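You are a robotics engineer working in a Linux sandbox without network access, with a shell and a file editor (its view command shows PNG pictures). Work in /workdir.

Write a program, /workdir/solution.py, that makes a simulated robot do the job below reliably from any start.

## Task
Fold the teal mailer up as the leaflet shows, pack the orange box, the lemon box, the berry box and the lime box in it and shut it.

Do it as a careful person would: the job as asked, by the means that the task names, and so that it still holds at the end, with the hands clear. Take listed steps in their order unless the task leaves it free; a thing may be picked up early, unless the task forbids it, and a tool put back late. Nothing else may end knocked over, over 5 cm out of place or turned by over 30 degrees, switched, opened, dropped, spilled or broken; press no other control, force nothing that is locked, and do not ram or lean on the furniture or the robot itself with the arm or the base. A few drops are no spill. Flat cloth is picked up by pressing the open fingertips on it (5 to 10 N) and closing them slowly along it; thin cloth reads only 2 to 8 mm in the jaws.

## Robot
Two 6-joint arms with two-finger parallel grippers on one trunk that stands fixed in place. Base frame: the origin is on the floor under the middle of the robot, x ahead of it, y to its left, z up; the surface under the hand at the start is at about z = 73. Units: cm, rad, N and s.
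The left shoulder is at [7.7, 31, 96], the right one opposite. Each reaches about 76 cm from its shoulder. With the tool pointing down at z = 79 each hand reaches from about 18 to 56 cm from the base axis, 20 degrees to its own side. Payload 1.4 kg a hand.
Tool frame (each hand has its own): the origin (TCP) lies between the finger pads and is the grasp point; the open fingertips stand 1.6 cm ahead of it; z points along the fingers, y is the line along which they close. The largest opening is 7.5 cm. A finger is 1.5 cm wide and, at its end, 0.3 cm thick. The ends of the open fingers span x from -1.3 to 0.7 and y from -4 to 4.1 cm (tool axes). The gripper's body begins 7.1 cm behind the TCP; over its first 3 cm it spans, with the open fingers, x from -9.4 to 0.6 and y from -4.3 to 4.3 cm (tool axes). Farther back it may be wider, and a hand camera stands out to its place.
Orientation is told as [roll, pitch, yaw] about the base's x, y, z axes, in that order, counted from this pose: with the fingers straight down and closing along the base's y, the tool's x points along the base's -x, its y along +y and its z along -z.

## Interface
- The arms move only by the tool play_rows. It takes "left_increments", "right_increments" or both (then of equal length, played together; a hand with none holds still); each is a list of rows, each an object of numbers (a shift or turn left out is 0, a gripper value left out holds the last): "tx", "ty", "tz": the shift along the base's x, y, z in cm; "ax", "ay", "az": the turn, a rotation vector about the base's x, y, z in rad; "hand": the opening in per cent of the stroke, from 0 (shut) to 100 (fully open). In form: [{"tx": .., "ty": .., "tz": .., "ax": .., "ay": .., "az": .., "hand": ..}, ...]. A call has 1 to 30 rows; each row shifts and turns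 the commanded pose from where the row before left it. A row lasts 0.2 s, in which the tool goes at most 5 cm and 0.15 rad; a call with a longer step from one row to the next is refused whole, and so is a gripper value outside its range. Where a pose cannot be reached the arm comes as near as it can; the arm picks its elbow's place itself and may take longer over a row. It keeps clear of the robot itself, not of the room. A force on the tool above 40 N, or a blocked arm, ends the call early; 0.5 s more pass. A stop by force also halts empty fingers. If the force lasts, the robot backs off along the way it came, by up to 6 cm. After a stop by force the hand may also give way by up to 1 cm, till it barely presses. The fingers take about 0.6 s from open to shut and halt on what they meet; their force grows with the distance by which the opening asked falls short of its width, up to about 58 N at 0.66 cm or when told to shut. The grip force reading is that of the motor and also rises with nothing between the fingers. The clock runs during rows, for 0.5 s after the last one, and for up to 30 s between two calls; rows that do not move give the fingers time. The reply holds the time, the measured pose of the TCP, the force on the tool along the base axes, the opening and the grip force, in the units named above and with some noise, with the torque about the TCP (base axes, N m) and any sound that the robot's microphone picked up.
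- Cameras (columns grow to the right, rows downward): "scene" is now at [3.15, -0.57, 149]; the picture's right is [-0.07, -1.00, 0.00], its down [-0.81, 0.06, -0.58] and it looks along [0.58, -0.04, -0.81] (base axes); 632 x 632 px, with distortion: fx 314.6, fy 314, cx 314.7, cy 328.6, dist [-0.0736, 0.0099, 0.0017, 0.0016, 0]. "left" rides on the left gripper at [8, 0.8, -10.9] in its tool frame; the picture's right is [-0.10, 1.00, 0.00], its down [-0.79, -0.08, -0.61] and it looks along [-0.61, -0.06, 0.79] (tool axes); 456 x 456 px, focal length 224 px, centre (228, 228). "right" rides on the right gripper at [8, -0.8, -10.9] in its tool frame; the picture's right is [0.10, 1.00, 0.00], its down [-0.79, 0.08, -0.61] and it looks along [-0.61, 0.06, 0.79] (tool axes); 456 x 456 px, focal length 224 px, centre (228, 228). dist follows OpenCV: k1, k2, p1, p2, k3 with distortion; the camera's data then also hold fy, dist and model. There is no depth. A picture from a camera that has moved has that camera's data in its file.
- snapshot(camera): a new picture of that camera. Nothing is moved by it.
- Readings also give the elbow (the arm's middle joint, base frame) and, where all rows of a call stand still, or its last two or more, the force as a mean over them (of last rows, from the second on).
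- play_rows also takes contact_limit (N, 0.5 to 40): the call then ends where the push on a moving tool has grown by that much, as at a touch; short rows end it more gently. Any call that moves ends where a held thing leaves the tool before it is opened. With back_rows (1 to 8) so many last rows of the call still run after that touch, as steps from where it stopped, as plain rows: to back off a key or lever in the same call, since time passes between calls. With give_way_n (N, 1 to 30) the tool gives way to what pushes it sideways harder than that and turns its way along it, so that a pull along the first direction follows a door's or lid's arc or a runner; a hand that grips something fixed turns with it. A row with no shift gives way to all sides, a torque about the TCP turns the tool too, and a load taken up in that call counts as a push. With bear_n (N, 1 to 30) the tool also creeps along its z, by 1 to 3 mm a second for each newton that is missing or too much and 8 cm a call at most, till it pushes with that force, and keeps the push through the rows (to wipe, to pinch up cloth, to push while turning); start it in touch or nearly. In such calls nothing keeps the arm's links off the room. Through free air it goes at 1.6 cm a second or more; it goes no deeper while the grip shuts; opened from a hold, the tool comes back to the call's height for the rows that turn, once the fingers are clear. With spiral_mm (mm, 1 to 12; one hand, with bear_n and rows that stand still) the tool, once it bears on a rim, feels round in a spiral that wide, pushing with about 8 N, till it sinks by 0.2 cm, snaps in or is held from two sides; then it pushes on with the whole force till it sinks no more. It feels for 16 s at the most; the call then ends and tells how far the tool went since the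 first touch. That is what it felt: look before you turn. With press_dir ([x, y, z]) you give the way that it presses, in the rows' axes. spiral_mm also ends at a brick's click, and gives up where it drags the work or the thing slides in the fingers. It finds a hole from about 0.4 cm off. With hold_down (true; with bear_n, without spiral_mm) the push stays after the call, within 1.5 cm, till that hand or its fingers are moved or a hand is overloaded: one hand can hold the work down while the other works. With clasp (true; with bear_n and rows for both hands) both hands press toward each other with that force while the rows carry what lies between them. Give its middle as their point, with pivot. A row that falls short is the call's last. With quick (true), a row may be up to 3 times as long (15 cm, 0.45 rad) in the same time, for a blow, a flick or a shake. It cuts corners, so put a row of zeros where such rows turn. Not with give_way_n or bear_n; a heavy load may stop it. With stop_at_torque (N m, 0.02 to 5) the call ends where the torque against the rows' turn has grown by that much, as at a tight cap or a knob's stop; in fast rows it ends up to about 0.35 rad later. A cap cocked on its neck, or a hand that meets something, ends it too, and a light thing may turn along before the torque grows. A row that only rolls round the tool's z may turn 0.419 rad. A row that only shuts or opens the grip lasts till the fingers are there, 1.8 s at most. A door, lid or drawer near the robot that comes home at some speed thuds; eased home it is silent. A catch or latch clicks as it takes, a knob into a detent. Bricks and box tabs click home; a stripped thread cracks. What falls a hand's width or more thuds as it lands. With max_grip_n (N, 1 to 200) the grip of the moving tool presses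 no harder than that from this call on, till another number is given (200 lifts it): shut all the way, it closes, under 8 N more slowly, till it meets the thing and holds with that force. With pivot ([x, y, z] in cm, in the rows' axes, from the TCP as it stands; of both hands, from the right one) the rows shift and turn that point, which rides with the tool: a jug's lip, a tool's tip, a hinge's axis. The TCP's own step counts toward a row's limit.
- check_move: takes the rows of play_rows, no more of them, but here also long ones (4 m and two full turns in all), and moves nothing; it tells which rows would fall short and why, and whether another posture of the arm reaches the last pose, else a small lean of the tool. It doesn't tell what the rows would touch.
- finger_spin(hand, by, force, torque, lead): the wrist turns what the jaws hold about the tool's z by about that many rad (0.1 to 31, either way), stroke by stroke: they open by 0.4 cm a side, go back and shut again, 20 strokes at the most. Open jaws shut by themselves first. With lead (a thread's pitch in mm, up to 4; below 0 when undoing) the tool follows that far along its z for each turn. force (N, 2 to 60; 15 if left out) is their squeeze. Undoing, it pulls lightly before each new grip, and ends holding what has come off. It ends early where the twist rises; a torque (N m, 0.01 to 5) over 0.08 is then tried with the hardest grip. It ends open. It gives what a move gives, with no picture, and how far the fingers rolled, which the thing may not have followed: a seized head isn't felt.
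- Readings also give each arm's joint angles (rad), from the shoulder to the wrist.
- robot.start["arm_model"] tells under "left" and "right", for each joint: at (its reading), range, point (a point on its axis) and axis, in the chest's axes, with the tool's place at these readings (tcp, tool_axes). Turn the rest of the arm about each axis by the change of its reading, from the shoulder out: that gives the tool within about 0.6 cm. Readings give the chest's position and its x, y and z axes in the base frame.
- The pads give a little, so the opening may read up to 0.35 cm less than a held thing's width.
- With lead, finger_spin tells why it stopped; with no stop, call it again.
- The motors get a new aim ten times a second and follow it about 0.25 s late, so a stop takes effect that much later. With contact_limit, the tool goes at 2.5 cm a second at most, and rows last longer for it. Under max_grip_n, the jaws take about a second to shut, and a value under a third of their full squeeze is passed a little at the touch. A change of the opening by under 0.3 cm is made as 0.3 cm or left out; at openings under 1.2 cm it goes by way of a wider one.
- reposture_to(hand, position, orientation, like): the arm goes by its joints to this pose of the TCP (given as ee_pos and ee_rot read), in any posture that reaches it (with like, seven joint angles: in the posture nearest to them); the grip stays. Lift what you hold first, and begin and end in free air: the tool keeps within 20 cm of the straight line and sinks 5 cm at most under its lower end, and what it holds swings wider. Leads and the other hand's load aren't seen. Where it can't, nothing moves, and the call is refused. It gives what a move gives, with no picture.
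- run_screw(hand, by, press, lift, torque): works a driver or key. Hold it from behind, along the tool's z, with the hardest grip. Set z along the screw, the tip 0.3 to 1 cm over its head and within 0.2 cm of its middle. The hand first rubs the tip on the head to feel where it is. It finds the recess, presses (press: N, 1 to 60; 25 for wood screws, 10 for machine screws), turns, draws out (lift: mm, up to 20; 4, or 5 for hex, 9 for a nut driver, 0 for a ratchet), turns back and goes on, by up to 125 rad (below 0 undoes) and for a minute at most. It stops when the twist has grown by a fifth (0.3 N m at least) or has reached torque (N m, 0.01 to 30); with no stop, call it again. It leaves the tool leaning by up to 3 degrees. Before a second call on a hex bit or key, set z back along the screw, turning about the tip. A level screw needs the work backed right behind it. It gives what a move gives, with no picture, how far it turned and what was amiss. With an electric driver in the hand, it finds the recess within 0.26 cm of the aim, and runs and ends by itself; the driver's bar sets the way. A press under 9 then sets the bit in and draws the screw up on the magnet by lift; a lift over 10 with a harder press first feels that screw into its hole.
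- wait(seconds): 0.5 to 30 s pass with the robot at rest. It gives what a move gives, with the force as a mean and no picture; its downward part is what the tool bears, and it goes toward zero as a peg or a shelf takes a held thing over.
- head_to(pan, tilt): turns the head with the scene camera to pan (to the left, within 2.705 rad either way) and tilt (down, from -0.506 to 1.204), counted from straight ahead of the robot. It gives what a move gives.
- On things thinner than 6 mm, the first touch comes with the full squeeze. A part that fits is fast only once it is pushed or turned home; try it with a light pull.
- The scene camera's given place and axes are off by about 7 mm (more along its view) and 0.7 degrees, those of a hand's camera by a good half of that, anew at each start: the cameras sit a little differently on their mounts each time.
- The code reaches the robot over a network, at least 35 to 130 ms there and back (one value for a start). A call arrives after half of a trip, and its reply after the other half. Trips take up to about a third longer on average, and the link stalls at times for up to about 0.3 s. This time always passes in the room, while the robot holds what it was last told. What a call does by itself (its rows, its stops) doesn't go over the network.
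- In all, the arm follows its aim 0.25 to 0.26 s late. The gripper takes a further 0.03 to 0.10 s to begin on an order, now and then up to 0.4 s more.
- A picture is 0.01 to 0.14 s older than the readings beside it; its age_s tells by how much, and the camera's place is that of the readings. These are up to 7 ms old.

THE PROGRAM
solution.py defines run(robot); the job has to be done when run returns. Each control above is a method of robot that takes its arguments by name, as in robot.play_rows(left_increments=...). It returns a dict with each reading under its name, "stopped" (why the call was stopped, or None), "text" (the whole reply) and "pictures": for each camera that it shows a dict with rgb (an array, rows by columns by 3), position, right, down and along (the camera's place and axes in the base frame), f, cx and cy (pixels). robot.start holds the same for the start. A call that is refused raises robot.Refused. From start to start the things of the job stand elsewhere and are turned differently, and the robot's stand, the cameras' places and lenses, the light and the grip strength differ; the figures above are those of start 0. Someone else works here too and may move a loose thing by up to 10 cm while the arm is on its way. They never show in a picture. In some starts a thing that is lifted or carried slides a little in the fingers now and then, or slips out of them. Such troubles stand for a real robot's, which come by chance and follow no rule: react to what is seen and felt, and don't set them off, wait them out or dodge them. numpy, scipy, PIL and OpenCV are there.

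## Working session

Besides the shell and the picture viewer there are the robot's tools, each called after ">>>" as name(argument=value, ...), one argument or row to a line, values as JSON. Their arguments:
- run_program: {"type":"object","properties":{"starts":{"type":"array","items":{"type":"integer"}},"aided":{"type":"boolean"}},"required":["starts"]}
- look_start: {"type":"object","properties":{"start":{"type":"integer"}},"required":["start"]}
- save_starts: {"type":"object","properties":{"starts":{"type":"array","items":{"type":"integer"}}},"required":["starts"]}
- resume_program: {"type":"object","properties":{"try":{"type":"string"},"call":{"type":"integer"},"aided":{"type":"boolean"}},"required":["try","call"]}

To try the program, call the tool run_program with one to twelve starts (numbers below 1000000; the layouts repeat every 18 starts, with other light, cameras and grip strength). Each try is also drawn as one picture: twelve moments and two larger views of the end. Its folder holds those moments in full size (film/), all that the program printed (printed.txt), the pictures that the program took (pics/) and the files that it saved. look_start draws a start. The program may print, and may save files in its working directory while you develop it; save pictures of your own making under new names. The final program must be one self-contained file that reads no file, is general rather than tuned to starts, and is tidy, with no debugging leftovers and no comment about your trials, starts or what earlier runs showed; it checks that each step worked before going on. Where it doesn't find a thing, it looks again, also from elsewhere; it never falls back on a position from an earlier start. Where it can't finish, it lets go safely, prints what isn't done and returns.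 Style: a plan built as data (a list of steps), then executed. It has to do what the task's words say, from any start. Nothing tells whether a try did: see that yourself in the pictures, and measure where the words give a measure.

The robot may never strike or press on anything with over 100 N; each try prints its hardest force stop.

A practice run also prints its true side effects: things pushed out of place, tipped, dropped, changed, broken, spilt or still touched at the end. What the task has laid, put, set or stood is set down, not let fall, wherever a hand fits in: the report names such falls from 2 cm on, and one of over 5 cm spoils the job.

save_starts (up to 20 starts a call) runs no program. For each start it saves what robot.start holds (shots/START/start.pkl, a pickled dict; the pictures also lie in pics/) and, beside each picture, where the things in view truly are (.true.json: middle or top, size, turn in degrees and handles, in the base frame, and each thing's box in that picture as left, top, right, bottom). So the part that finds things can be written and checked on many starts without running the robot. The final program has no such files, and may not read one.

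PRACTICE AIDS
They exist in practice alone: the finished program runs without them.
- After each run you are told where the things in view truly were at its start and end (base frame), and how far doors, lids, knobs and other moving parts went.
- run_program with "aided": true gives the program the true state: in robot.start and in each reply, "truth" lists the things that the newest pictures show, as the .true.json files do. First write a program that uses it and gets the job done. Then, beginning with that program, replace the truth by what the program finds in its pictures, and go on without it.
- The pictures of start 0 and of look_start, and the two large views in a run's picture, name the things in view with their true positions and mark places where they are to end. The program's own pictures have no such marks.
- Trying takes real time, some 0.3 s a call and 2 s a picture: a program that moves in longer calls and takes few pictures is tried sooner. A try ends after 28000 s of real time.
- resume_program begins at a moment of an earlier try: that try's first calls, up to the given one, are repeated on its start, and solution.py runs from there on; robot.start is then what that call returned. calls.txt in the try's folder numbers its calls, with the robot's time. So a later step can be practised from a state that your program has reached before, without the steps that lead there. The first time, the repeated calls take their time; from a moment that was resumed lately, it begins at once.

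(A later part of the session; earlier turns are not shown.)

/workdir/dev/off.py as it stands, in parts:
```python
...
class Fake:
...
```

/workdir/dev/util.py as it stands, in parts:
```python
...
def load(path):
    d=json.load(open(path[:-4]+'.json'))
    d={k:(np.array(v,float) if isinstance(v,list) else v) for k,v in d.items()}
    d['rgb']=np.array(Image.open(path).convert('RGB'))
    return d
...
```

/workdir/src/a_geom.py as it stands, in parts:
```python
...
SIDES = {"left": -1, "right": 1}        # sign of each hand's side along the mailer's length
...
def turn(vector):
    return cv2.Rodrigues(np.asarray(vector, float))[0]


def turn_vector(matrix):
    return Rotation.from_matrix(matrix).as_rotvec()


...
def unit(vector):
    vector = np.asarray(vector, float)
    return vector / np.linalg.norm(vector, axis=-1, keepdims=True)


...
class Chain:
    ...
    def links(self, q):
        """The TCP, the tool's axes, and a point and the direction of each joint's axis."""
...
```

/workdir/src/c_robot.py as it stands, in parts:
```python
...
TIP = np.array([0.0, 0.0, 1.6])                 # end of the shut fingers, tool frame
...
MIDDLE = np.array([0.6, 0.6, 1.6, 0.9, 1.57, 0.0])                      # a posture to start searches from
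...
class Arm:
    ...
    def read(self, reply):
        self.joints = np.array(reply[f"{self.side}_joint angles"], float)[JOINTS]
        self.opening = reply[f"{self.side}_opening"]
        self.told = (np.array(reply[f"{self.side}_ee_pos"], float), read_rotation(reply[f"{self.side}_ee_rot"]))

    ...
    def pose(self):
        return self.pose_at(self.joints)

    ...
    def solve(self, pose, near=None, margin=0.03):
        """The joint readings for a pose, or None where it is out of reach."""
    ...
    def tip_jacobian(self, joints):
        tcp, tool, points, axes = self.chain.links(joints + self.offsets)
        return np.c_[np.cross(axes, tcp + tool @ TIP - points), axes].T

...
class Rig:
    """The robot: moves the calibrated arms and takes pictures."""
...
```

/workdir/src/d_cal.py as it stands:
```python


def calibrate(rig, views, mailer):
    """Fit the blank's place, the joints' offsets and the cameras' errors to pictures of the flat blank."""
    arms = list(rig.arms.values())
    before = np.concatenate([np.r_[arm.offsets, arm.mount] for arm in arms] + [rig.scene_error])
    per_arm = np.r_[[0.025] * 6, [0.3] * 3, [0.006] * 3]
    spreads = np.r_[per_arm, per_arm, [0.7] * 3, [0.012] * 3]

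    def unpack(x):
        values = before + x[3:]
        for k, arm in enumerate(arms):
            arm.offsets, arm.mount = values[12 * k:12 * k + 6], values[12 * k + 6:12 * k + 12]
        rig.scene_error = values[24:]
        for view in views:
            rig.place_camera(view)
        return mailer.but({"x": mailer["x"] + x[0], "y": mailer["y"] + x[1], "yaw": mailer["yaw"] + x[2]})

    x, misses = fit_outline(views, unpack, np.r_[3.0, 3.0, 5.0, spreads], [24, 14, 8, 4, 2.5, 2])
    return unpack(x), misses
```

```bash
cd /workdir; cat dev/dbg.py dev/job.py dev/mk.sh dev/off.py; cat /tmp/p.py
```

```text
import pickle, time
LOG=[]
SHORT={'front wall':'front','back wall':'back','lid':'lid','tuck flap':'tuck'}
for _s in SIDES:
    SHORT.update({f'{_s} front ear':f'{_s} front ear',f'{_s} back ear':f'{_s} back ear',f'{_s} outer wall':f'{_s} outer',f'{_s} wall top':f'{_s} rim',f'{_s} inner wall':f'{_s} inner',f'{_s} lid wing':f'{_s} wing'})
def truth_of(reply):
    v={}
    for t in reply.get('truth') or []:
        if t['name']=='teal mailer': v.update(x=t['centre'][0],y=t['centre'][1],yaw=t['yaw'],tilt=t['tilt'],z=t['centre'][2])
        elif t['name'][12:] in SHORT: v[SHORT[t['name'][12:]]]=t['now']
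    return v
def brief(v):
    ab=lambda k:''.join(w[0] for w in k.split()) if ' ' in k else k
    return ' '.join(f'{ab(k)}={x:g}' for k,x in v.items() if abs(x)>=1)
def show(rig,m,tag,sides=('left','right')):
    s=f"{tag} t{rig.reply['time_s']:.0f}"
    for h in sides:
        a=rig.arms[h]
        s+=f" {h[0].upper()}{np.round(m.local(a.pose.tip),2)} e{np.round((a.pose.tip-a.goal.tip)@m.axes,1)} F{np.round(np.array(rig.reply[h+'_contact_force'])@m.axes).astype(int)}"
    snd=[str(v) for k,v in rig.reply.items() if 'sound' in k or 'hear' in k]
    print(s,'|',brief(truth_of(rig.reply)),*snd)
def why(rig):
    t=rig.reply['text']; i=t.find('out of reach'); return t[i:i+160].split('\n')[0] if i>=0 else str(rig.reply['stopped'])
def tr(rig,*keys):
    t=truth_of(rig.reply); return ' '.join('%g'%t.get(k,np.nan) for k in keys)
class Counting:
    def __init__(s,robot,n): s.robot,s.n,s.start,s.Refused=robot,n,robot.start,robot.Refused
    def __getattr__(s,k):
        f=getattr(s.robot,k)
        def g(**kw):
            s.n+=1; r=f(**kw)
            for key,v in r.items():
                if ('sound' in key or 'hear' in key or 'micro' in key) and v: print('   SOUND',v)
            return r
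        return g
import io,base64
import sys
def flat(o):
    if type(o).__name__ in('Job','DevJob','Rig','Arm','Chain','Mailer','Pose','Stance','Box','Table'): return ('@',type(o).__name__,{k:flat(v) for k,v in o.__dict__.items() if k not in('robot','reply','views')})
    if isinstance(o,dict): return {k:flat(v) for k,v in o.items()}
    if isinstance(o,list): return [flat(v) for v in o]
    return o
def unflat(o):
    if isinstance(o,tuple) and len(o)==3 and isinstance(o[0],str) and o[0]=='@':
        x=object.__new__(globals()[o[1]]); x.__dict__.update({k:unflat(v) for k,v in o[2].items()}); return x
    if isinstance(o,dict): return {k:unflat(v) for k,v in o.items()}
    if isinstance(o,list): return [unflat(v) for v in o]
    return o
def drive(robot,cls,plan,stop=None):
    ck=pickle.loads(base64.b64decode(CK)) if CK else None
    robot=Counting(robot,ck['n'] if ck else 0)
    if ck: job=unflat(ck['job']); job.rig.robot=robot; job.rig.reply=robot.start; first=ck['k']
    else: job=cls(robot); first=0
    for k,step in list(enumerate(plan))[first:stop]:
        pickle.dump(dict(n=robot.n,k=k,job=flat(job)),open(f'ck{k}.pkl','wb'))
        print(f"[{k} call {robot.n} t{job.rig.reply['time_s']:.0f}]",*step)
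        try: getattr(job,step[0])(*step[1:])
        except Trouble as e:
            print('TROUBLE',e,why(job.rig)); break
    else:
        k=len(plan[:stop]); pickle.dump(dict(n=robot.n,k=k,job=flat(job)),open(f'ck{k}.pkl','wb')); print(f'[{k} call {robot.n}] end')
    return job
class DevJob(Job):
    def note(self,tag,*keys):
        s=''
        for h,a in self.rig.arms.items():
            p=self.mailer.local(a.pose.tip)
            if abs(p[0])<22 and p[1]>-11: s+=' %s(%.1f %.1f %.1f|%.1f %.1f %.1f o%.1f g%.0f)'%(h[0].upper(),*p,*((a.pose.tip-a.goal.tip)@self.mailer.axes),a.opening,self.rig.reply[h+'_gripper_force'])
        t=truth_of(self.rig.reply)
        print('  ',tag,s,tr(self.rig,*keys) if keys else brief(t))
    def survey(self):
        rig=self.rig; self.rest(*SIDES)
        sv=rig.look('scene'); m,sc=find_blank(sv); views=[sv]
        for h in SIDES:
            for u,v,z,*st in ((0,0,17,-90,0,0,0),(5,12,12,-90,0,10,0),(3,2,10,0,0,0,0),(10,0,12,30,20,0,0),(6,-3,11,-120,0,25,180)):
                p=Stance(m,h,*st).at([u,v,z],pace=None)
                if rig.arms[h].solve(p) is None: print('skip',h,u,v); continue
                rig.move(h,p); views.append(rig.look(h))
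            self.rest(h)
        m,mi=calibrate(rig,views,m); self.mailer=m; rig.look('scene'); t=truth_of(rig.reply)
        print('cal',[(len(k),round(float(np.median(abs(k))),2)) for k in mi],brief(m.values)[:60],'truth',brief(t))
        self.gauge=(m['yaw']-t['yaw'],np.array([t['x'],t['y'],0]),np.array([m['x'],m['y'],0]))
    def see(self,snap=True):
        if snap: self.rig.look('scene')
        t=truth_of(self.rig.reply); g=self.gauge
        if 'x' in t:
            p=about(UP,g[0])@(np.array([t['x'],t['y'],0])-g[1])+g[2]; t.update(x=p[0],y=p[1],yaw=t['yaw']+g[0])
        self.mailer=self.mailer.but({k:v for k,v in t.items() if k not in('z','tilt')}); print('   see',brief(truth_of(self.rig.reply)))
    def drag(self,x,y):
        m=self.mailer; goal=dict(x=x,y=y,yaw=-90); paths={h:[] for h in SIDES}
        def P(h,t,z,f=0,pace=2.0):
            n=m.but({k:m[k]+t*(goal[k]-m[k]) for k in goal}); q=Stance(n,h,0,30).at([11,0,z],(0,0,-f),0,pace); return q
        self.rig.move_both({h:[P(h,0,8,pace=None)] for h in SIDES})
        self.rig.move_both({h:[P(h,0,1),P(h,0,0.1,1,0.4),P(h,0,0.1,8)] for h in SIDES})
        self.rig.move_both({h:[P(h,t,0.1,8) for t in np.linspace(0,1,15)] for h in SIDES})
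        self.rig.move_both({h:[P(h,1,0.1,0),P(h,1,8)] for h in SIDES})
        self.rest(*SIDES); self.see()
PLAN=[('survey',),('drag',38,0),('pinch_up','right','front',3,-9.9,36,0.5),('rest','right'),('see',),('pinch_up','right','back',9.5,9.64,18,0.9),('rest','right'),('see',)]
def run(robot): drive(robot,DevJob,PLAN)
#!/bin/sh
# mk.sh experiment [run step]
cd /workdir
cat src/[a-y]_*.py dev/dbg.py > solution.py
python - "$2" "$3" >> solution.py <<'P'
import sys,base64,glob,pickle
if sys.argv[1]:
    f=glob.glob(f'runs/{int(sys.argv[1]):03d}_*/ck{sys.argv[2]}.pkl')[0]; b=open(f,'rb').read()
    print('CK=',repr(base64.b64encode(b).decode())); print(f,'call',pickle.loads(b)['n'],file=sys.stderr)
else: print('CK=None')
P
cat "$1" >> solution.py
python -m py_compile solution.py
import pickle,sys
exec(''.join(open(f'/workdir/{f}').read() for f in ('src/a_geom.py','src/b_vision.py','src/c_robot.py','src/d_cal.py','dev/dbg.py')))
START=pickle.load(open('/workdir/shots/0/start.pkl','rb'))
ARMS={h:Arm(START,h) for h in SIDES}
from scipy.spatial import cKDTree
def _box(x0,x1,y0,y1,s0,s1,h=0.6):
    g=lambda a,b:np.linspace(a,b,max(2,int((b-a)/h)+1))
    P=np.stack(np.meshgrid(g(x0,x1),g(y0,y1),g(s0,s1),indexing='ij'),-1)
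    k=np.zeros(P.shape[:3],bool); k[[0,-1]]=k[:,[0,-1]]=k[:,:,[0,-1]]=True
    return P[k]
def _finger():
    P=[]
    for s in np.arange(0,8.71,0.3):
        w=np.interp(s,[0,5.1,6.2,6.9],[1.1,4.6,6.6,9.9]); t=np.interp(s,[0,2,3.5,5,7,8.7],[.25,.55,1.0,1.7,2.7,2.9])
        for x in np.linspace(0.55-w,0.55,int(w/.35)+2): P+=[(x,0,s),(x,t,s)]
        for y in np.arange(.3,t,.35): P+=[(.55,y,s),(.55-w,y,s)]
    return np.array(P)
FING=_finger()
_a=np.linspace(0,2*np.pi,20,endpoint=False)
PARTS={'body':_box(-9.4,.6,-4.5,4.5,8.7,11.5),'motor':np.array([(-4.4+3*np.cos(a),3*np.sin(a),s) for a in _a for s in np.arange(11.5,19,1)]),
 'cam':np.vstack([_box(6.5,9.8,-2,2,11,14.2),_box(-1,7,-.4,.4,12.3,13)])}
_sph=unit(np.random.default_rng(0).normal(size=(80,3)))
def cloud(h,pose,op,near=None):
    f=lambda P:pose.tip+(P*[1,1,-1])@pose.axes.T
    C={k:f(v) for k,v in PARTS.items()}
    F=np.vstack([FING+[0,op/2,0],FING*[1,-1,1]-[0,op/2,0]])
    C['tip']=f(F[F[:,2]<1.6]); C['fing']=f(F[F[:,2]>=1.6])
    q=ARMS[h].solve(pose,near,margin=0.0)
    if q is not None:
        p=ARMS[h].chain.links(q)[2]
        C['wrist']=np.vstack([c+3.8*_sph for c in (p[3],p[4],p[5],(p[3]+p[4])/2,(p[4]+p[5])/2)])
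        C['arm']=np.vstack([p[k]+t*(p[k+1]-p[k])+3.5*_sph[:40] for k in (1,2) for t in np.linspace(0,1,8)])
    return C,q
def pdist(P,name,fr):
    rot,sh=fr[name]; L=(P-sh)@rot; O=PANELS[name][3][:,:2]; A,B=O,np.roll(O,-1,0); d=B-A
    t=np.clip(((L[:,None,:2]-A)*d).sum(-1)/(d*d).sum(-1),0,1); e=np.linalg.norm(L[:,None,:2]-A-t[...,None]*d,axis=-1).min(1)
    c=((A[:,1]>L[:,1:2])!=(B[:,1]>L[:,1:2]))&(L[:,:1]<A[:,0]+(L[:,1:2]-A[:,1])*d[:,0]/(d[:,1]+1e-12))
    return np.hypot(np.where(c.sum(1)%2==1,0,e),L[:,2])
def check(m,hands,tag='',lim=0.6,quiet=False):
    "hands: side -> (pose, opening)"
    fr=m.frames(); out=[]; Cs={}
    for h,(pose,op) in hands.items():
        C,q=cloud(h,pose,op); Cs[h]=C
        if q is None: out.append(f'{h[0]}:UNREACH')
        else:
            lo,hi=ARMS[h].chain.limits.T; lo=lo.copy(); lo[2]=.35; mg=np.degrees(np.minimum(q-lo,hi-q))
            if mg.min()<8: out.append(f'{h[0]}:j{mg.argmin()}={mg.min():.0f}')
        for k,P in C.items():
            z=P[:,2].min()-TABLE_Z
            if k not in('tip','fing') and z<2 or k=='fing' and z<0.3: out.append(f'{h[0]}.{k}-table {z:.1f}')
            if k in('wrist','motor','body','cam'):
                d=np.hypot(np.maximum(P[:,0]-16,0),np.maximum(np.abs(P[:,2]-89)-1.5,0)).min()
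                if d<3: out.append(f'{h[0]}.{k}-plate {d:.1f}')
            if k=='tip': continue
            for n in PANELS:
                d=pdist(P,n,fr).min()
                if d<lim: out.append(f"{h[0]}.{k}-{''.join(w[0] for w in n.split()) if ' ' in n else n} {d:.1f}")
    if len(Cs)==2:
        d=cKDTree(np.vstack(list(Cs['left'].values()))).query(np.vstack(list(Cs['right'].values())))[0].min()
        if d<4: out.append(f'HANDS {d:.1f}')
    if not quiet: print(tag,'; '.join(out) or 'ok')
    return Cs,out
def draw(scenes,path='/tmp/g.png',sc=7):
    rows=[]
    for m,hands in scenes:
        Cs,_=check(m,hands,quiet=True); row=[]
        for ia,ib,ca,cb in((0,2,0,12),(1,2,0,12),(0,1,0,0)):
            im=np.full((46*sc if 0 else 40*sc,56*sc,3),255,np.uint8)
            px=lambda P:np.round(np.c_[(m.local(P)[:,ia]-ca+28)*sc,(20-m.local(P)[:,ib]+cb)*sc]).astype(np.int32)
            for h,C in Cs.items():
                for k,P in C.items():
                    if k!='arm':
                        for p in px(P): cv2.circle(im,tuple(map(int,p)),0,(200,0,0) if h=='left' else (0,0,200),-1)
            for O in m.outlines().values(): cv2.polylines(im,[px(O)],True,(0,130,0),1)
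            row.append(im)
        rows.append(np.hstack(row))
    cv2.imwrite(path,np.vstack(rows)[...,::-1])
def hp(m,h,p,yaw=0,pitch=0,lean=0,toward=90,op=0,finger=None):
    s=SIDES[h]; mi=lambda a:a if s>0 else 180-a
    A=ax(mi(yaw),pitch,lean,mi(toward)); at=np.array([.55*np.clip(pitch/10,-1,1),0,0])
    if finger is not None: at[1]=np.sign(A[:,1]@(np.array(finger)*[s,1,1]))*op/2
    return gp(m,np.array(p)*[s,1,1],A,at=at),op
import json,glob
from PIL import Image
def loadpic(path):
    d=json.load(open(path[:-4]+'.json')); d['rgb']=np.array(Image.open(path).convert('RGB')); return d
def loadview(path,start,arms,near=None):
    cam=path[:-4].split('_')[-1]; pic=loadpic(path); v=View(cam,pic)
    if cam!='scene':
        p0=start['pictures'][cam]; v0=View(cam,p0); a=arms[cam]
        t,R=a.chain.pose(np.array(start[f'{cam}_joint angles'])[JOINTS])
        Rm=R.T@v0.axes; pm=R.T@(v0.position-t)
        Rt=v.axes@Rm.T; v.joints,miss=a.chain.solve(v.position-Rt@pm,Rt,MIDDLE)
    return v
def overlay(v,m,sc=1):
    im=cv2.resize(v.rgb,None,fx=sc,fy=sc,interpolation=cv2.INTER_CUBIC)
    for O in m.outlines().values():
        D=np.vstack([np.linspace(a,b,8) for a,b in zip(O,np.roll(O,-1,0))])
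        if ((D-v.position)@v.axes[:,2]).min()>1: cv2.polylines(im,[np.round(((v.project(D)+.5)*sc-.5)*16).astype(np.int32)],True,(255,0,0),1,cv2.LINE_AA,4)
    return im
class Fake:
    def __init__(s,start): s.start=start
exec(open('/workdir/dev/off.py').read())
S=pickle.load(open('shots/5/start.pkl','rb')); rig=Rig(Fake(S))
D=pickle.load(open('runs/014_start5/data.pkl','rb'))
T=Mailer({'x':37.2,'y':.6,'yaw':-57.0})
rig.arms['left'].offsets=np.radians([0.3,-.4,.2,-2.8,-.2,1.5]); rig.arms['right'].offsets=np.radians([-.7,.3,.1,-1.7,-.5,0])
out=[]
for d in D:
    v=View(d['h'],d['pic'],d['q']); rig.place_camera(v); p0,R0=v.position.copy(),v.axes.copy()
    def un(x):
        v.position,v.axes=p0+x[:3],turn(x[3:])@R0; return T
    x,mm=fit_outline([v],un,np.r_[[1.5]*3,[.05]*3],[30,18,10,5,2.5,2,2]); un(x)
    E=Edges(v,T,2); fr=T.frames(); r0=E.misses(fr); J=[]
    for k in range(6):
        dx=np.zeros(6); dx[k]=1e-3; un(x+dx); J.append((E.misses(fr)-r0)/1e-3)
    un(x); J=np.array(J).T; J=J[abs(r0)<1]
    out.append(dict(h=d['h'],tag=d['tag'],q=d['q'],prev=d['prev'],F=d['F'],read=d['read'],told=v.told,p=v.position,R=v.axes,H=J.T@J,n=len(J),med=np.median(abs(r0))))
print([(o['n'],round(float(o['med']),2)) for o in out])
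pickle.dump(out,open('/tmp/pnp.pkl','wb'))
```

```bash
cd /workdir; cat dev/e7.py; cat > /tmp/q.py <<'E'
exec(open('/workdir/dev/off.py').read())
S=pickle.load(open('shots/5/start.pkl','rb')); rig=Rig(Fake(S))
O=pickle.load(open('/tmp/pnp.pkl','rb'))
np.set_printoptions(precision=2,suppress=True,linewidth=200)
for h in SIDES:
    a=rig.arms[h]; print(h)
    for o in O:
        if o['h']!=h: continue
        t,R=a.chain.pose(o['q']); Rm=R.T@o['told'][1]; pm=R.T@(o['told'][0]-t)
        Rt=o['R']@Rm.T; q,miss=a.chain.solve(o['p']-Rt@pm,Rt,o['q'])
        print(str(o['tag'])[:18].ljust(18),o['n'],'%.2f'%o['med'],o['q'],np.degrees(q-o['q']),np.sign(o['q']-o['prev']).astype(int) if o['prev'] is not None else '')
E
python /tmp/q.py
```

```text
def run(robot):
    rig=Rig(robot); job=Job(robot); rig=job.rig; job.rest(*SIDES)
    sv=rig.look('scene'); m,sc=find_blank(sv); rng=np.random.default_rng(1); D=[]
    for h in SIDES:
        a=rig.arms[h]
        def snap(tag,prev):
            r=robot.snapshot(camera=h); D.append(dict(h=h,tag=tag,q=a.joints.copy(),prev=prev,F=a.force.copy(),read=np.r_[rig.reply[h+'_contact_force'],rig.reply[h+'_wrist_torque']],op=a.opening,pic=r['pictures'][h],truth=truth_of(r)))
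        rig.move(h,Stance(m,h,-90).at([5,0,16],pace=None))
        for i in range(22):
            while 1:
                st=Stance(m,h,rng.uniform(-130,30),rng.uniform(-5,35),rng.uniform(0,35),rng.uniform(0,360))
                p=st.at([rng.uniform(-2,12),rng.uniform(-3,10),rng.uniform(9,16)],opening=7.5*(i%2),pace=None); q=a.solve(p,margin=.15)
                if q is not None and (p.tip-19*p.axes[:,2])[0]>24 and (p.tip-p.axes@[-8,0,12.5])[2]>84 and (p.tip-p.axes@[-8,0,12.5])[0]>21: break
            prev=a.joints.copy(); rig.move(h,p); snap('free',prev)
        for yaw,pitch,lean,tw in((0,0,0,0),(0,20,0,0),(-70,0,20,180)):
            st=Stance(m,h,yaw,pitch,lean,tw); P=np.array([3,0,0.])
            rig.move(h,st.at(P+8*UP,opening=0,pace=None)); prev=a.joints.copy(); rig.move(h,st.at(P+2*UP)); snap('above',prev)
            prev=a.joints.copy(); rig.move(h,st.at(P+.5*UP),st.at(P-.3*UP,-2*UP,pace=.3)); snap('touch',prev)
            for f in (10,25): prev=a.joints.copy(); rig.move(h,st.at(P,-f*UP)); snap(f'load{f}',prev)
            rig.move(h,st.at(P),st.at(P+10*UP))
        job.rest(h)
    pickle.dump(D,open('data.pkl','wb'))
left
free               189 0.11 [0.8  0.41 1.7  0.66 1.9  0.59] [ 2.16 -2.24  2.54 -2.27  1.35  4.21] [ 1 -1  1 -1  1 -1]
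free               211 0.11 [0.74 0.43 1.64 0.89 1.78 0.87] [ 2.35 -2.4   2.57 -2.59  0.99  4.16] [-1  1 -1  1 -1  1]
free               188 0.12 [0.78 0.58 1.42 0.99 1.81 1.21] [ 1.77 -2.47  3.22 -3.27  0.64  3.82] [ 1  1 -1  1  1  1]
free               146 0.09 [ 0.74  0.67  1.28  0.92  1.61 -0.52] [ 1.38 -3.34  4.64 -3.92  0.8   3.15] [-1  1 -1 -1 -1 -1]
free               183 0.09 [0.48 0.35 2.06 0.19 1.33 0.2 ] [ 1.47 -3.62  4.1  -3.63  1.41  2.9 ] [-1 -1  1 -1 -1  1]
free               97 0.10 [ 0.83  0.12  2.51 -0.52  1.45 -0.24] [ 2.41 -2.47  2.58 -2.73  2.8   2.79] [ 1 -1  1 -1  1 -1]
free               174 0.08 [ 0.65  0.21  1.96  0.46  1.69 -0.15] [ 2.02 -3.56  3.42 -2.58  1.38  3.43] [-1  1 -1  1  1  1]
free               120 0.09 [ 0.35  0.59  1.8   0.32  0.69 -0.62] [ 0.26 -3.17  4.71 -4.59  0.64  1.94] [-1  1 -1 -1 -1 -1]
free               204 0.15 [0.78 0.55 1.51 1.09 1.76 1.58] [ 1.88 -2.04  2.33 -2.86  0.36  4.02] [ 1 -1 -1  1  1  1]
free               190 0.19 [0.8  0.78 1.28 1.07 1.85 1.12] [ 1.58 -2.53  3.76 -3.7   0.25  3.92] [ 1  1 -1 -1  1 -1]
free               168 0.13 [0.51 0.67 1.48 0.88 1.26 0.61] [ 1.28 -3.47  4.6  -4.5   0.78  3.25] [-1 -1  1 -1 -1 -1]
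free               174 0.12 [0.65 0.51 1.47 1.04 1.75 1.63] [ 1.58 -3.13  3.95 -3.84  0.46  3.45] [ 1 -1 -1  1  1  1]
free               177 0.09 [ 0.3   0.1   2.38  0.03  0.94 -0.28] [ 0.45 -4.46  4.23 -3.17  0.7   2.2 ] [-1 -1  1 -1 -1 -1]
free               159 0.18 [0.65 0.68 1.4  1.16 1.94 1.73] [ 1.5  -2.64  3.71 -3.81  0.06  3.63] [ 1  1 -1  1  1  1]
free               166 0.09 [ 0.76  0.57  1.44  0.96  1.54 -0.09] [ 1.31 -3.3   4.26 -3.87  0.81  3.48] [ 1 -1  1 -1 -1 -1]
free               152 0.12 [0.7  0.67 1.39 1.01 2.04 1.65] [ 2.07 -2.08  2.87 -2.71  0.49  3.94] [-1  1 -1  1  1  1]
free               119 0.08 [ 0.62  0.2   2.07  0.23  1.14 -0.68] [ 1.02 -2.92  2.79 -2.67  0.95  2.43] [-1 -1  1 -1 -1 -1]
free               201 0.14 [0.74 0.46 1.6  0.94 1.85 0.97] [ 2.07 -2.33  2.52 -2.42  0.72  4.32] [ 1  1 -1  1  1  1]
free               135 0.10 [ 0.47  0.36  2.14 -0.08  1.28  0.3 ] [ 1.37 -3.4   3.95 -3.5   1.43  2.6 ] [-1 -1  1 -1 -1 -1]
free               144 0.21 [0.66 0.82 1.24 1.32 1.85 1.71] [ 1.38 -2.74  4.21 -4.61 -0.16  3.55] [ 1  1 -1  1  1  1]
free               131 0.08 [ 0.77  1.    0.86  1.28  1.65 -0.55] [ 0.97 -4.56  7.72 -5.87  0.4   3.26] [ 1  1 -1 -1 -1 -1]
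free               143 0.15 [0.55 0.59 1.63 0.89 1.62 1.1 ] [ 1.53 -3.26  4.33 -4.38  0.4   3.13] [-1 -1  1 -1 -1  1]
above              78 0.08 [ 0.8   0.93  1.36  0.85  1.57 -0.18] [ 1.01 -2.49  3.82 -3.87  0.35  3.02] [ 1  1  1 -1  0  0]
touch              75 0.08 [ 0.8   0.95  1.38  0.82  1.57 -0.18] [ 0.98 -2.56  3.87 -3.86  0.37  2.99] [ 0  1  1 -1  0  0]
load10             76 0.06 [ 0.8   0.95  1.38  0.82  1.57 -0.18] [ 1.02 -2.5   3.63 -3.65  0.38  2.92] [ 0  0  1 -1  0  0]
load25             76 0.09 [ 0.8   0.95  1.38  0.82  1.57 -0.18] [ 0.99 -2.53  3.36 -3.68  0.44  2.91] [ 0  0  1 -1  0  0]
above              99 0.07 [ 0.77  0.65  1.87  0.28  1.5  -0.2 ] [ 1.51 -2.63  3.75 -4.05  0.94  3.13] [ 0  1  1 -1 -1 -1]
touch              91 0.08 [ 0.77  0.69  1.89  0.23  1.5  -0.2 ] [ 1.38 -2.38  3.26 -3.61  0.72  2.87] [ 0  1  1 -1  0  0]
load10             92 0.09 [ 0.77  0.69  1.89  0.23  1.5  -0.2 ] [ 1.39 -2.41  3.46 -4.07  0.68  3.02] [ 0  0 -1  1  1 -1]
load25             92 0.07 [ 0.77  0.7   1.9   0.24  1.5  -0.2 ] [ 1.46 -2.75  3.05 -4.45  0.53  3.18] [-1  1  1  1  1 -1]
above              132 0.12 [0.65 0.63 1.98 0.2  1.46 0.91] [ 1.7  -2.49  3.52 -4.26  1.11  3.33] [-1  1  1 -1 -1  1]
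touch              131 0.12 [0.65 0.68 1.99 0.15 1.46 0.92] [ 1.48 -2.49  3.69 -4.58  0.82  3.27] [ 1  1  1 -1 -1  1]
load10             133 0.17 [0.64 0.68 2.   0.15 1.46 0.91] [ 1.58 -2.49  3.68 -4.7   0.51  3.4 ] [-1  0  1  1  1 -1]
load25             131 0.14 [0.64 0.68 2.   0.17 1.47 0.91] [ 1.7  -2.67  3.17 -5.28  0.13  3.62] [-1  1  1  1  1 -1]
right
free               168 0.10 [ 0.74  0.37  1.94  0.38  1.39 -0.3 ] [ 0.38 -1.08  2.58 -2.69 -0.49  0.31] [ 1 -1  1 -1 -1 -1]
free               145 0.18 [ 0.7   0.54  1.88 -0.02  1.35 -0.27] [ 0.26 -0.98  2.6  -2.62 -1.22 -0.43] [-1  1 -1 -1 -1  1]
free               149 0.14 [ 0.75  0.26  2.35 -0.36  1.75  0.63] [ 0.3  -0.54  1.64 -2.38 -0.49 -0.5 ] [ 1 -1  1 -1  1  1]
free               119 0.14 [ 0.63  0.61  1.55  1.03  1.41 -1.7 ] [ 0.23 -1.64  3.39 -2.78 -0.83  0.3 ] [-1  1 -1  1 -1 -1]
free               117 0.17 [ 0.88  0.26  1.87  0.73  1.5  -1.61] [ 0.44 -1.64  3.61 -2.81 -0.7   0.37] [ 1 -1  1 -1  1  1]
free               112 0.08 [ 0.65  0.62  1.51  0.91  1.08 -0.96] [ 0.6  -1.6   3.12 -2.61 -0.56  0.38] [-1  1 -1  1 -1  1]
free               147 0.14 [ 0.48  0.82  1.16  0.84  1.05 -0.84] [ 0.25 -2.2   4.64 -3.56 -0.97  0.04] [-1  1 -1 -1 -1  1]
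free               140 0.16 [ 0.61  0.71  1.32  1.2   1.4  -1.63] [-0.1  -1.93  4.13 -3.28 -1.04  0.23] [ 1 -1  1  1  1 -1]
free               91 0.12 [ 0.89  0.62  1.55  0.95  1.56 -1.66] [ 0.34 -0.57  2.24 -1.75 -0.82  0.5 ] [ 1 -1  1 -1  1 -1]
free               115 0.21 [ 0.82  0.49  1.88  0.71  1.87 -1.84] [ 0.08 -0.9   2.55 -2.09 -1.24  0.05] [-1 -1  1 -1  1 -1]
free               185 0.18 [ 0.47  0.51  1.57  0.79  1.24 -0.02] [ 0.42 -1.41  2.73 -2.88 -0.7   0.23] [-1  1 -1  1 -1  1]
free               154 0.14 [ 0.7   0.3   2.21 -0.23  1.53  0.07] [ 0.24 -0.75  2.05 -2.46 -0.87 -0.27] [ 1 -1  1 -1  1  1]
free               152 0.12 [ 0.75  1.01  0.66  1.33  1.38 -0.87] [ 0.49 -3.78  8.09 -5.34 -0.35  0.72] [ 1  1 -1  1 -1 -1]
free               172 0.11 [ 0.64  0.65  1.27  1.25  1.31 -1.15] [ 0.48 -2.14  4.26 -3.28 -0.82  0.46] [-1 -1  1 -1 -1 -1]
free               174 0.10 [ 0.53  1.13  0.59  1.35  1.31 -1.29] [ 0.26 -4.64  9.7  -6.09 -0.83  0.24] [-1  1 -1  1 -1 -1]
free               161 0.15 [ 0.79  0.42  1.77  0.41  1.56 -0.46] [ 0.45 -0.99  2.74 -2.74 -0.74  0.14] [ 1 -1  1 -1  1  1]
free               158 0.08 [ 0.41  0.35  2.15 -0.12  1.18 -0.4 ] [ 0.26 -1.15  2.2  -2.19 -0.97 -0.1 ] [-1 -1  1 -1 -1  1]
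free               148 0.15 [ 0.54  1.04  0.82  1.18  1.18 -0.02] [ 0.16 -2.72  5.83 -4.77 -0.62  0.54] [ 1  1 -1  1  1  1]
free               190 0.12 [ 0.38  0.35  1.86  0.48  1.28 -0.34] [ 0.32 -1.23  2.33 -2.54 -1.13  0.11] [-1 -1  1 -1  1 -1]
free               182 0.12 [ 0.64  0.54  1.5   0.74  1.47 -0.33] [ 0.53 -1.54  3.29 -3.12 -0.72  0.39] [ 1  1 -1  1  1  1]
free               156 0.11 [ 0.85  0.36  2.11  0.03  1.62 -0.93] [ 0.38 -0.59  2.52 -2.68 -0.82  0.04] [ 1 -1  1 -1  1 -1]
free               176 0.09 [ 0.58  0.7   1.17  1.14  1.32 -0.84] [ 0.44 -2.42  4.71 -3.64 -0.85  0.37] [-1  1 -1  1 -1  1]
above              98 0.17 [ 0.78  0.81  1.58  0.75  1.57 -1.39] [-0.01 -1.05  3.05 -2.76 -1.06  0.21] [ 1  1  1 -1  0 -1]
touch              86 0.15 [ 0.78  0.84  1.59  0.71  1.57 -1.39] [-0.   -1.15  3.24 -2.91 -0.91  0.19] [ 1  1  1 -1  1  1]
load10             84 0.15 [ 0.78  0.84  1.59  0.72  1.57 -1.39] [-0.05 -1.2   3.19 -2.93 -0.68  0.24] [ 1  1  0  1 -1 -1]
load25             85 0.14 [ 0.78  0.85  1.59  0.72  1.57 -1.39] [ 0.01 -1.46  3.16 -3.2  -0.57  0.29] [-1  1  0  1 -1  0]
above              96 0.09 [ 0.63  0.77  1.62  0.74  1.22 -1.53] [ 0.29 -1.02  2.43 -1.95 -0.56 -0.2 ] [-1  1  1 -1 -1 -1]
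touch              91 0.09 [ 0.63  0.81  1.63  0.69  1.22 -1.53] [ 0.07 -1.24  3.14 -2.72 -0.95  0.  ] [ 0  1  1 -1  1  1]
load10             91 0.10 [ 0.64  0.81  1.63  0.69  1.22 -1.53] [ 0.04 -1.33  3.17 -2.83 -1.06  0.05] [ 1  1 -1  1  0  0]
load25             90 0.10 [ 0.63  0.81  1.63  0.7   1.22 -1.53] [ 0.01 -1.49  2.96 -2.98 -1.22  0.08] [-1  1  1  1  1 -1]
above              130 0.13 [ 0.56  0.95  1.34  0.87  1.22 -0.38] [ 0.38 -1.45  3.44 -3.58 -0.74  0.42] [-1  1  1 -1  0  1]
touch              117 0.13 [ 0.56  0.98  1.35  0.83  1.21 -0.38] [ 0.3  -1.31  3.03 -3.08 -0.81  0.37] [-1  1  1 -1 -1  0]
load10             119 0.11 [ 0.56  0.98  1.35  0.83  1.22 -0.38] [ 0.29 -1.42  3.11 -3.16 -1.11  0.45] [0 0 0 0 1 0]
load25             121 0.10 [ 0.56  0.98  1.35  0.82  1.22 -0.38] [ 0.28 -1.56  2.94 -3.03 -1.3   0.53] [ 0  1  1 -1  1  0]
```

```bash
cd /workdir; cat > /tmp/q.py <<'E'
exec(open('/workdir/dev/off.py').read())
S=pickle.load(open('shots/5/start.pkl','rb')); rig=Rig(Fake(S))
O=pickle.load(open('/tmp/pnp.pkl','rb'))
np.set_printoptions(precision=2,suppress=True,linewidth=220)
import copy
def grav(ch,q):
    tcp,tool,pts,axs=ch.links(q)
    masses=[( (pts[1]+pts[2])/2,1.0,1),((pts[2]+pts[3])/2,0.8,2),(pts[3],0.4,2),(pts[4],0.4,3),(pts[5],.4,4),(tcp+tool@[-3,0,-11],0.8,5)]
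    tau=np.zeros(6)
    for p,mm,k in masses:
        for j in range(k+1): tau[j]+=np.cross(p-pts[j],[0,0,-9.81*mm])@axs[j]/100
    return tau
G={'off':(6,.05),'mp':(3,.5),'mr':(3,.02),'base':(3,2),'baser':(3,.02),'grav':(6,.01),'back':(6,.005),'load':(6,.01),'gain':(6,.02),'pts':(18,.3),'axs':(18,.01),'sin':(12,.01)}
def fit(h,groups,show=True,only=None):
    a=rig.arms[h]; L=[o for o in O if o['h']==h and (only is None or o['tag'] in only)]
    for o in L:
        t,R=a.chain.pose(o['q']); o['Rm']=R.T@o['told'][1]; o['pm']=R.T@(o['told'][0]-t); o['g']=grav(a.chain,o['q'])
        o['tau']=-a.tip_jacobian(o['q']).T@o['F']/100
        w,V=np.linalg.eigh(np.linalg.inv(np.linalg.inv(o['H'])*0.2**2+np.diag([.02**2]*3+[.0007**2]*3))); o['W']=(V*np.sqrt(w)).T
        o['s']=np.clip((o['q']-o['prev'])/.01,-1,1)
    sp=np.concatenate([[G[g][1]]*G[g][0] for g in groups])
    def un(x):
        P={g:np.zeros(n) for g,(n,_) in G.items()}; k=0
        for g in groups: P[g]=x[k:k+G[g][0]]; k+=G[g][0]
        return P
    def errs(x):
        P=un(x); ch=copy.copy(a.chain); ch.points=ch.points+P['pts'].reshape(6,3); ch.axes=unit(ch.axes+P['axs'].reshape(6,3)); E=[]; T=[]
        for o in L:
            q=o['q']+P['off']+P['grav']*o['g']+P['back']*o['s']+P['load']*o['tau']+P['gain']*(o['q']-MIDDLE)+P['sin'][:6]*np.sin(2*o['q'])+P['sin'][6:]*np.cos(2*o['q'])
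            t,R=ch.pose(q); B=turn(P['baser']); t=B@(t-[37,0,73])+[37,0,73]+P['base']; R=B@R
            p=t+R@(o['pm']+P['mp']); Rc=R@turn(P['mr'])@o['Rm']
            e=np.r_[p-o['p'],turn_vector(Rc@o['R'].T)]; E.append(e); T.append(e[:3]+np.cross(e[3:],t+R@TIP-p))
        return np.array(E),np.array(T)
    f=lambda x:np.r_[np.concatenate([o['W']@e for o,e in zip(L,errs(x)[0])]),x/sp]
    r=least_squares(f,np.zeros(len(sp)),x_scale=sp,max_nfev=8); E,T=errs(r.x); P=un(r.x)
    print(h,'+'.join(groups),'chi %.2f'%np.sqrt(2*r.cost/len(L)/6),'tip rms',np.sqrt((T**2).mean(0)),'rot',np.degrees(np.sqrt((E[:,3:]**2).mean(0))))
    if show:
        for g in groups: print('    ',g,P[g] if g in('mp','base','pts') else np.degrees(P[g]))
    return E,T,L
if __name__=='__main__':
  B=['off','mp','mr']
  for h in SIDES:
    for ex in ([],['base'],['base','baser'],['grav'],['back'],['gain'],['pts'],['axs'],['sin']):
        fit(h,B+ex,show=len(ex)<=1 and ex[:1] in([],['base'],['grav'],['gain']),only=('free','above'))
E
python /tmp/q.py
```

```text
left off+mp+mr chi 7.90 tip rms [0.2  0.22 0.23] rot [0.32 0.38 0.25]
     off [ 1.11 -2.16  3.17 -4.11  0.45  7.69]
     mp [ 0.22  1.01 -0.4 ]
     mr [-0.34  0.11  4.81]
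left off+mp+mr+base chi 3.47 tip rms [0.1  0.1  0.06] rot [0.17 0.16 0.21]
     off [-0.41  0.13 -0.33 -2.87  0.43  0.48]
     mp [ 0.23 -0.35 -0.42]
     mr [ 0.15  0.21 -1.07]
     base [-1.74 -0.17 -0.03]
left off+mp+mr+base+baser chi 3.15 tip rms [0.09 0.09 0.05] rot [0.16 0.16 0.18]
left off+mp+mr+grav chi 6.17 tip rms [0.14 0.21 0.12] rot [0.45 0.2  0.25]
     off [ 1.12 -4.95  2.65 -3.73  0.48  5.96]
     mp [ 0.35  0.63 -0.16]
     mr [-0.2   0.08  3.04]
     grav [-0.    0.24  0.07  0.39  2.    4.25]
left off+mp+mr+back chi 7.34 tip rms [0.18 0.21 0.21] rot [0.37 0.34 0.24]
left off+mp+mr+gain chi 6.10 tip rms [0.13 0.17 0.11] rot [0.44 0.23 0.3 ]
     off [ 1.11 -2.36  3.41 -4.    0.54  5.15]
     mp [ 0.28  0.43 -0.33]
     mr [-0.15  0.01  2.34]
     gain [ 0.27  0.66 -0.74 -0.41 -0.8   0.18]
left off+mp+mr+pts chi 3.34 tip rms [0.08 0.1  0.03] rot [0.17 0.16 0.2 ]
left off+mp+mr+axs chi 5.59 tip rms [0.12 0.17 0.2 ] rot [0.17 0.13 0.19]
left off+mp+mr+sin chi 6.01 tip rms [0.12 0.17 0.1 ] rot [0.45 0.24 0.29]
right off+mp+mr chi 5.19 tip rms [0.13 0.13 0.11] rot [0.24 0.2  0.31]
     off [-0.04 -1.08  2.27 -1.95 -0.71 -0.98]
     mp [-0.05  0.51  0.26]
     mr [-0.05 -0.36  0.78]
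right off+mp+mr+base chi 4.08 tip rms [0.08 0.1  0.08] rot [0.23 0.18 0.29]
     off [-0.17 -0.35  0.6  -1.23 -0.71 -1.34]
     mp [-0.12  0.53  0.12]
     mr [-0.2  -0.24  1.05]
     base [-0.5  -0.24 -0.34]
right off+mp+mr+base+baser chi 3.12 tip rms [0.06 0.09 0.05] rot [0.17 0.18 0.2 ]
right off+mp+mr+grav chi 4.84 tip rms [0.12 0.12 0.08] rot [0.25 0.17 0.3 ]
     off [-0.06 -2.46  2.51 -1.95 -0.68 -1.17]
     mp [-0.03  0.5   0.53]
     mr [-0.25 -0.36  0.97]
     grav [ 0.    0.08 -0.01  0.38  1.52  0.79]
right off+mp+mr+back chi 4.77 tip rms [0.13 0.12 0.11] rot [0.24 0.19 0.25]
right off+mp+mr+gain chi 4.50 tip rms [0.11 0.1  0.1 ] rot [0.24 0.17 0.26]
     off [ 0.   -1.5   2.57 -2.1  -0.69 -0.87]
     mp [-0.03  0.38  0.41]
     mr [-0.23 -0.43  0.52]
     gain [ 0.19 -0.17 -0.66 -0.61 -0.64 -0.26]
right off+mp+mr+pts chi 3.74 tip rms [0.06 0.07 0.07] rot [0.23 0.18 0.29]
right off+mp+mr+axs chi 4.09 tip rms [0.11 0.1  0.11] rot [0.18 0.18 0.17]
right off+mp+mr+sin chi 4.40 tip rms [0.1 0.1 0.1] rot [0.23 0.18 0.26]
```

```bash
cd /workdir; cat > /tmp/q2.py <<'E'
exec(open('/tmp/q.py').read().split("if __name__")[0])
np.set_printoptions(precision=3,suppress=True,linewidth=220)
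for h in SIDES:
    m=S['arm_model'][h]; print(h,{k:np.array(v) for k,v in m.items()})
    fit(h,['off'],False)
    L=[o for o in O if o['h']==h]
    print('pm',np.mean([o['pm'] for o in L],0),np.std([o['pm'] for o in L],0),'Rm',np.degrees(np.std([turn_vector(o['Rm']@L[0]['Rm'].T) for o in L],0)))
print(S['chest position'],S['chest axes'])
D=pickle.load(open('runs/014_start5/data.pkl','rb')); print(D[0]['truth']['x'],D[0]['truth']['y'],D[0]['truth']['yaw'],D[-1]['truth']['x'],D[-1]['truth']['y'],D[-1]['truth']['yaw'])
print({k:v for k,v in D[0]['pic'].items() if k!='rgb'})
E
python /tmp/q2.py; python - <<'E'
import json,glob
f=glob.glob('/workdir/shots/5/**/*scene*.true.json',recursive=True)[0]
d=json.load(open(f)); d=d if isinstance(d,list) else d.get('things',d)
for t in d:
    if t['name']=='teal mailer': print(t)
E
```

```text
left {'at': array([0.558, 0.308, 0.   , 1.62 , 1.221, 1.579, 0.556]), 'range': array([[-2.583,  3.019],
       [-1.536,  2.059],
       [ 0.   ,  0.   ],
       [ 0.035,  3.054],
       [-1.536,  1.536],
       [ 0.035,  3.107],
       [-2.059,  2.059]]), 'point': array([[ 6.  , 30.  , -4.09],
       [ 7.7 , 28.94,  0.  ],
       [ 7.7 , 28.94,  0.  ],
       [14.49, 24.7 , 25.15],
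       [35.75, 11.43, 22.2 ],
       [39.05,  9.37, 14.77],
       [35.69, 11.5 , 11.27]]), 'axis': array([[ 0.   ,  0.   , -1.   ],
       [ 0.529,  0.848,  0.   ],
       [ 0.   ,  0.   ,  0.   ],
       [ 0.529,  0.848,  0.   ],
       [ 0.529,  0.848,  0.   ],
       [ 0.848, -0.529, -0.008],
       [ 0.002, -0.011,  1.   ]]), 'slides': array([False, False, False, False, False, False, False]), 'tcp': array([31.26, 11.66, -1.81]), 'tool_axes': array([[-1.   ,  0.002,  0.002],
       [ 0.002,  1.   ,  0.011],
       [-0.002,  0.011, -1.   ]])}
left off chi 10.29 tip rms [0.245 0.361 0.211] rot [0.493 0.458 0.314]
pm [  8.049   0.832 -11.001] [0.059 0.05  0.039] Rm [0.05  0.073 0.055]
right {'at': array([-0.564,  0.096,  0.   ,  1.682,  1.358,  1.582, -0.562]), 'range': array([[-2.583,  3.019],
       [-1.536,  2.059],
       [ 0.   ,  0.   ],
       [ 0.035,  3.054],
       [-1.536,  1.536],
       [ 0.035,  3.107],
       [-2.059,  2.059]]), 'point': array([[  6.  , -30.  ,  -4.09],
       [  7.69, -31.07,   0.  ],
       [  7.69, -31.07,   0.  ],
       [  9.83, -32.42,  26.28],
       [ 31.14, -45.9 ,  27.11],
       [ 34.51, -48.03,  19.73],
       [ 31.17, -45.97,  16.18]]), 'axis': array([[ 0.   ,  0.   ,  1.   ],
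       [ 0.534,  0.845,  0.   ],
       [ 0.   ,  0.   ,  0.   ],
       [ 0.534,  0.845,  0.   ],
       [ 0.534,  0.845,  0.   ],
       [-0.845,  0.534, -0.006],
       [-0.001, -0.013, -1.   ]]), 'slides': array([False, False, False, False, False, False, False]), 'tcp': array([ 26.75, -46.13,   3.09]), 'tool_axes': array([[-1.   ,  0.002,  0.001],
       [ 0.002,  1.   , -0.013],
       [-0.001, -0.013, -1.   ]])}
right off chi 7.14 tip rms [0.23  0.184 0.134] rot [0.287 0.329 0.236]
pm [  7.986  -0.845 -10.947] [0.059 0.034 0.037] Rm [0.052 0.043 0.055]
[0.01, -0.01, 96.0] [[1.0, 0.0, 0.0], [0.0, 1.0, 0.0], [0.0, 0.0, 1.0]]
37.2 0.6 -57.0 37.3 0.6 -57.0
{'position': array([25.38,  4.07, 95.15]), 'right': array([0.218, 0.972, 0.089]), 'down': array([ 0.385, -0.17 ,  0.907]), 'along': array([ 0.897, -0.164, -0.411]), 'f': 224.1, 'cx': 228.0, 'cy': 228.0, 'age_s': 0.044}
{'name': 'teal mailer', 'centre': [37.2, 0.6, 73.1], 'size': [16.5, 9.8, 0.2], 'yaw': -57.0, 'tilt': 0, 'foot_top_z': [73.0, 73.2], 'box': [280, 388, 356, 453]}
```

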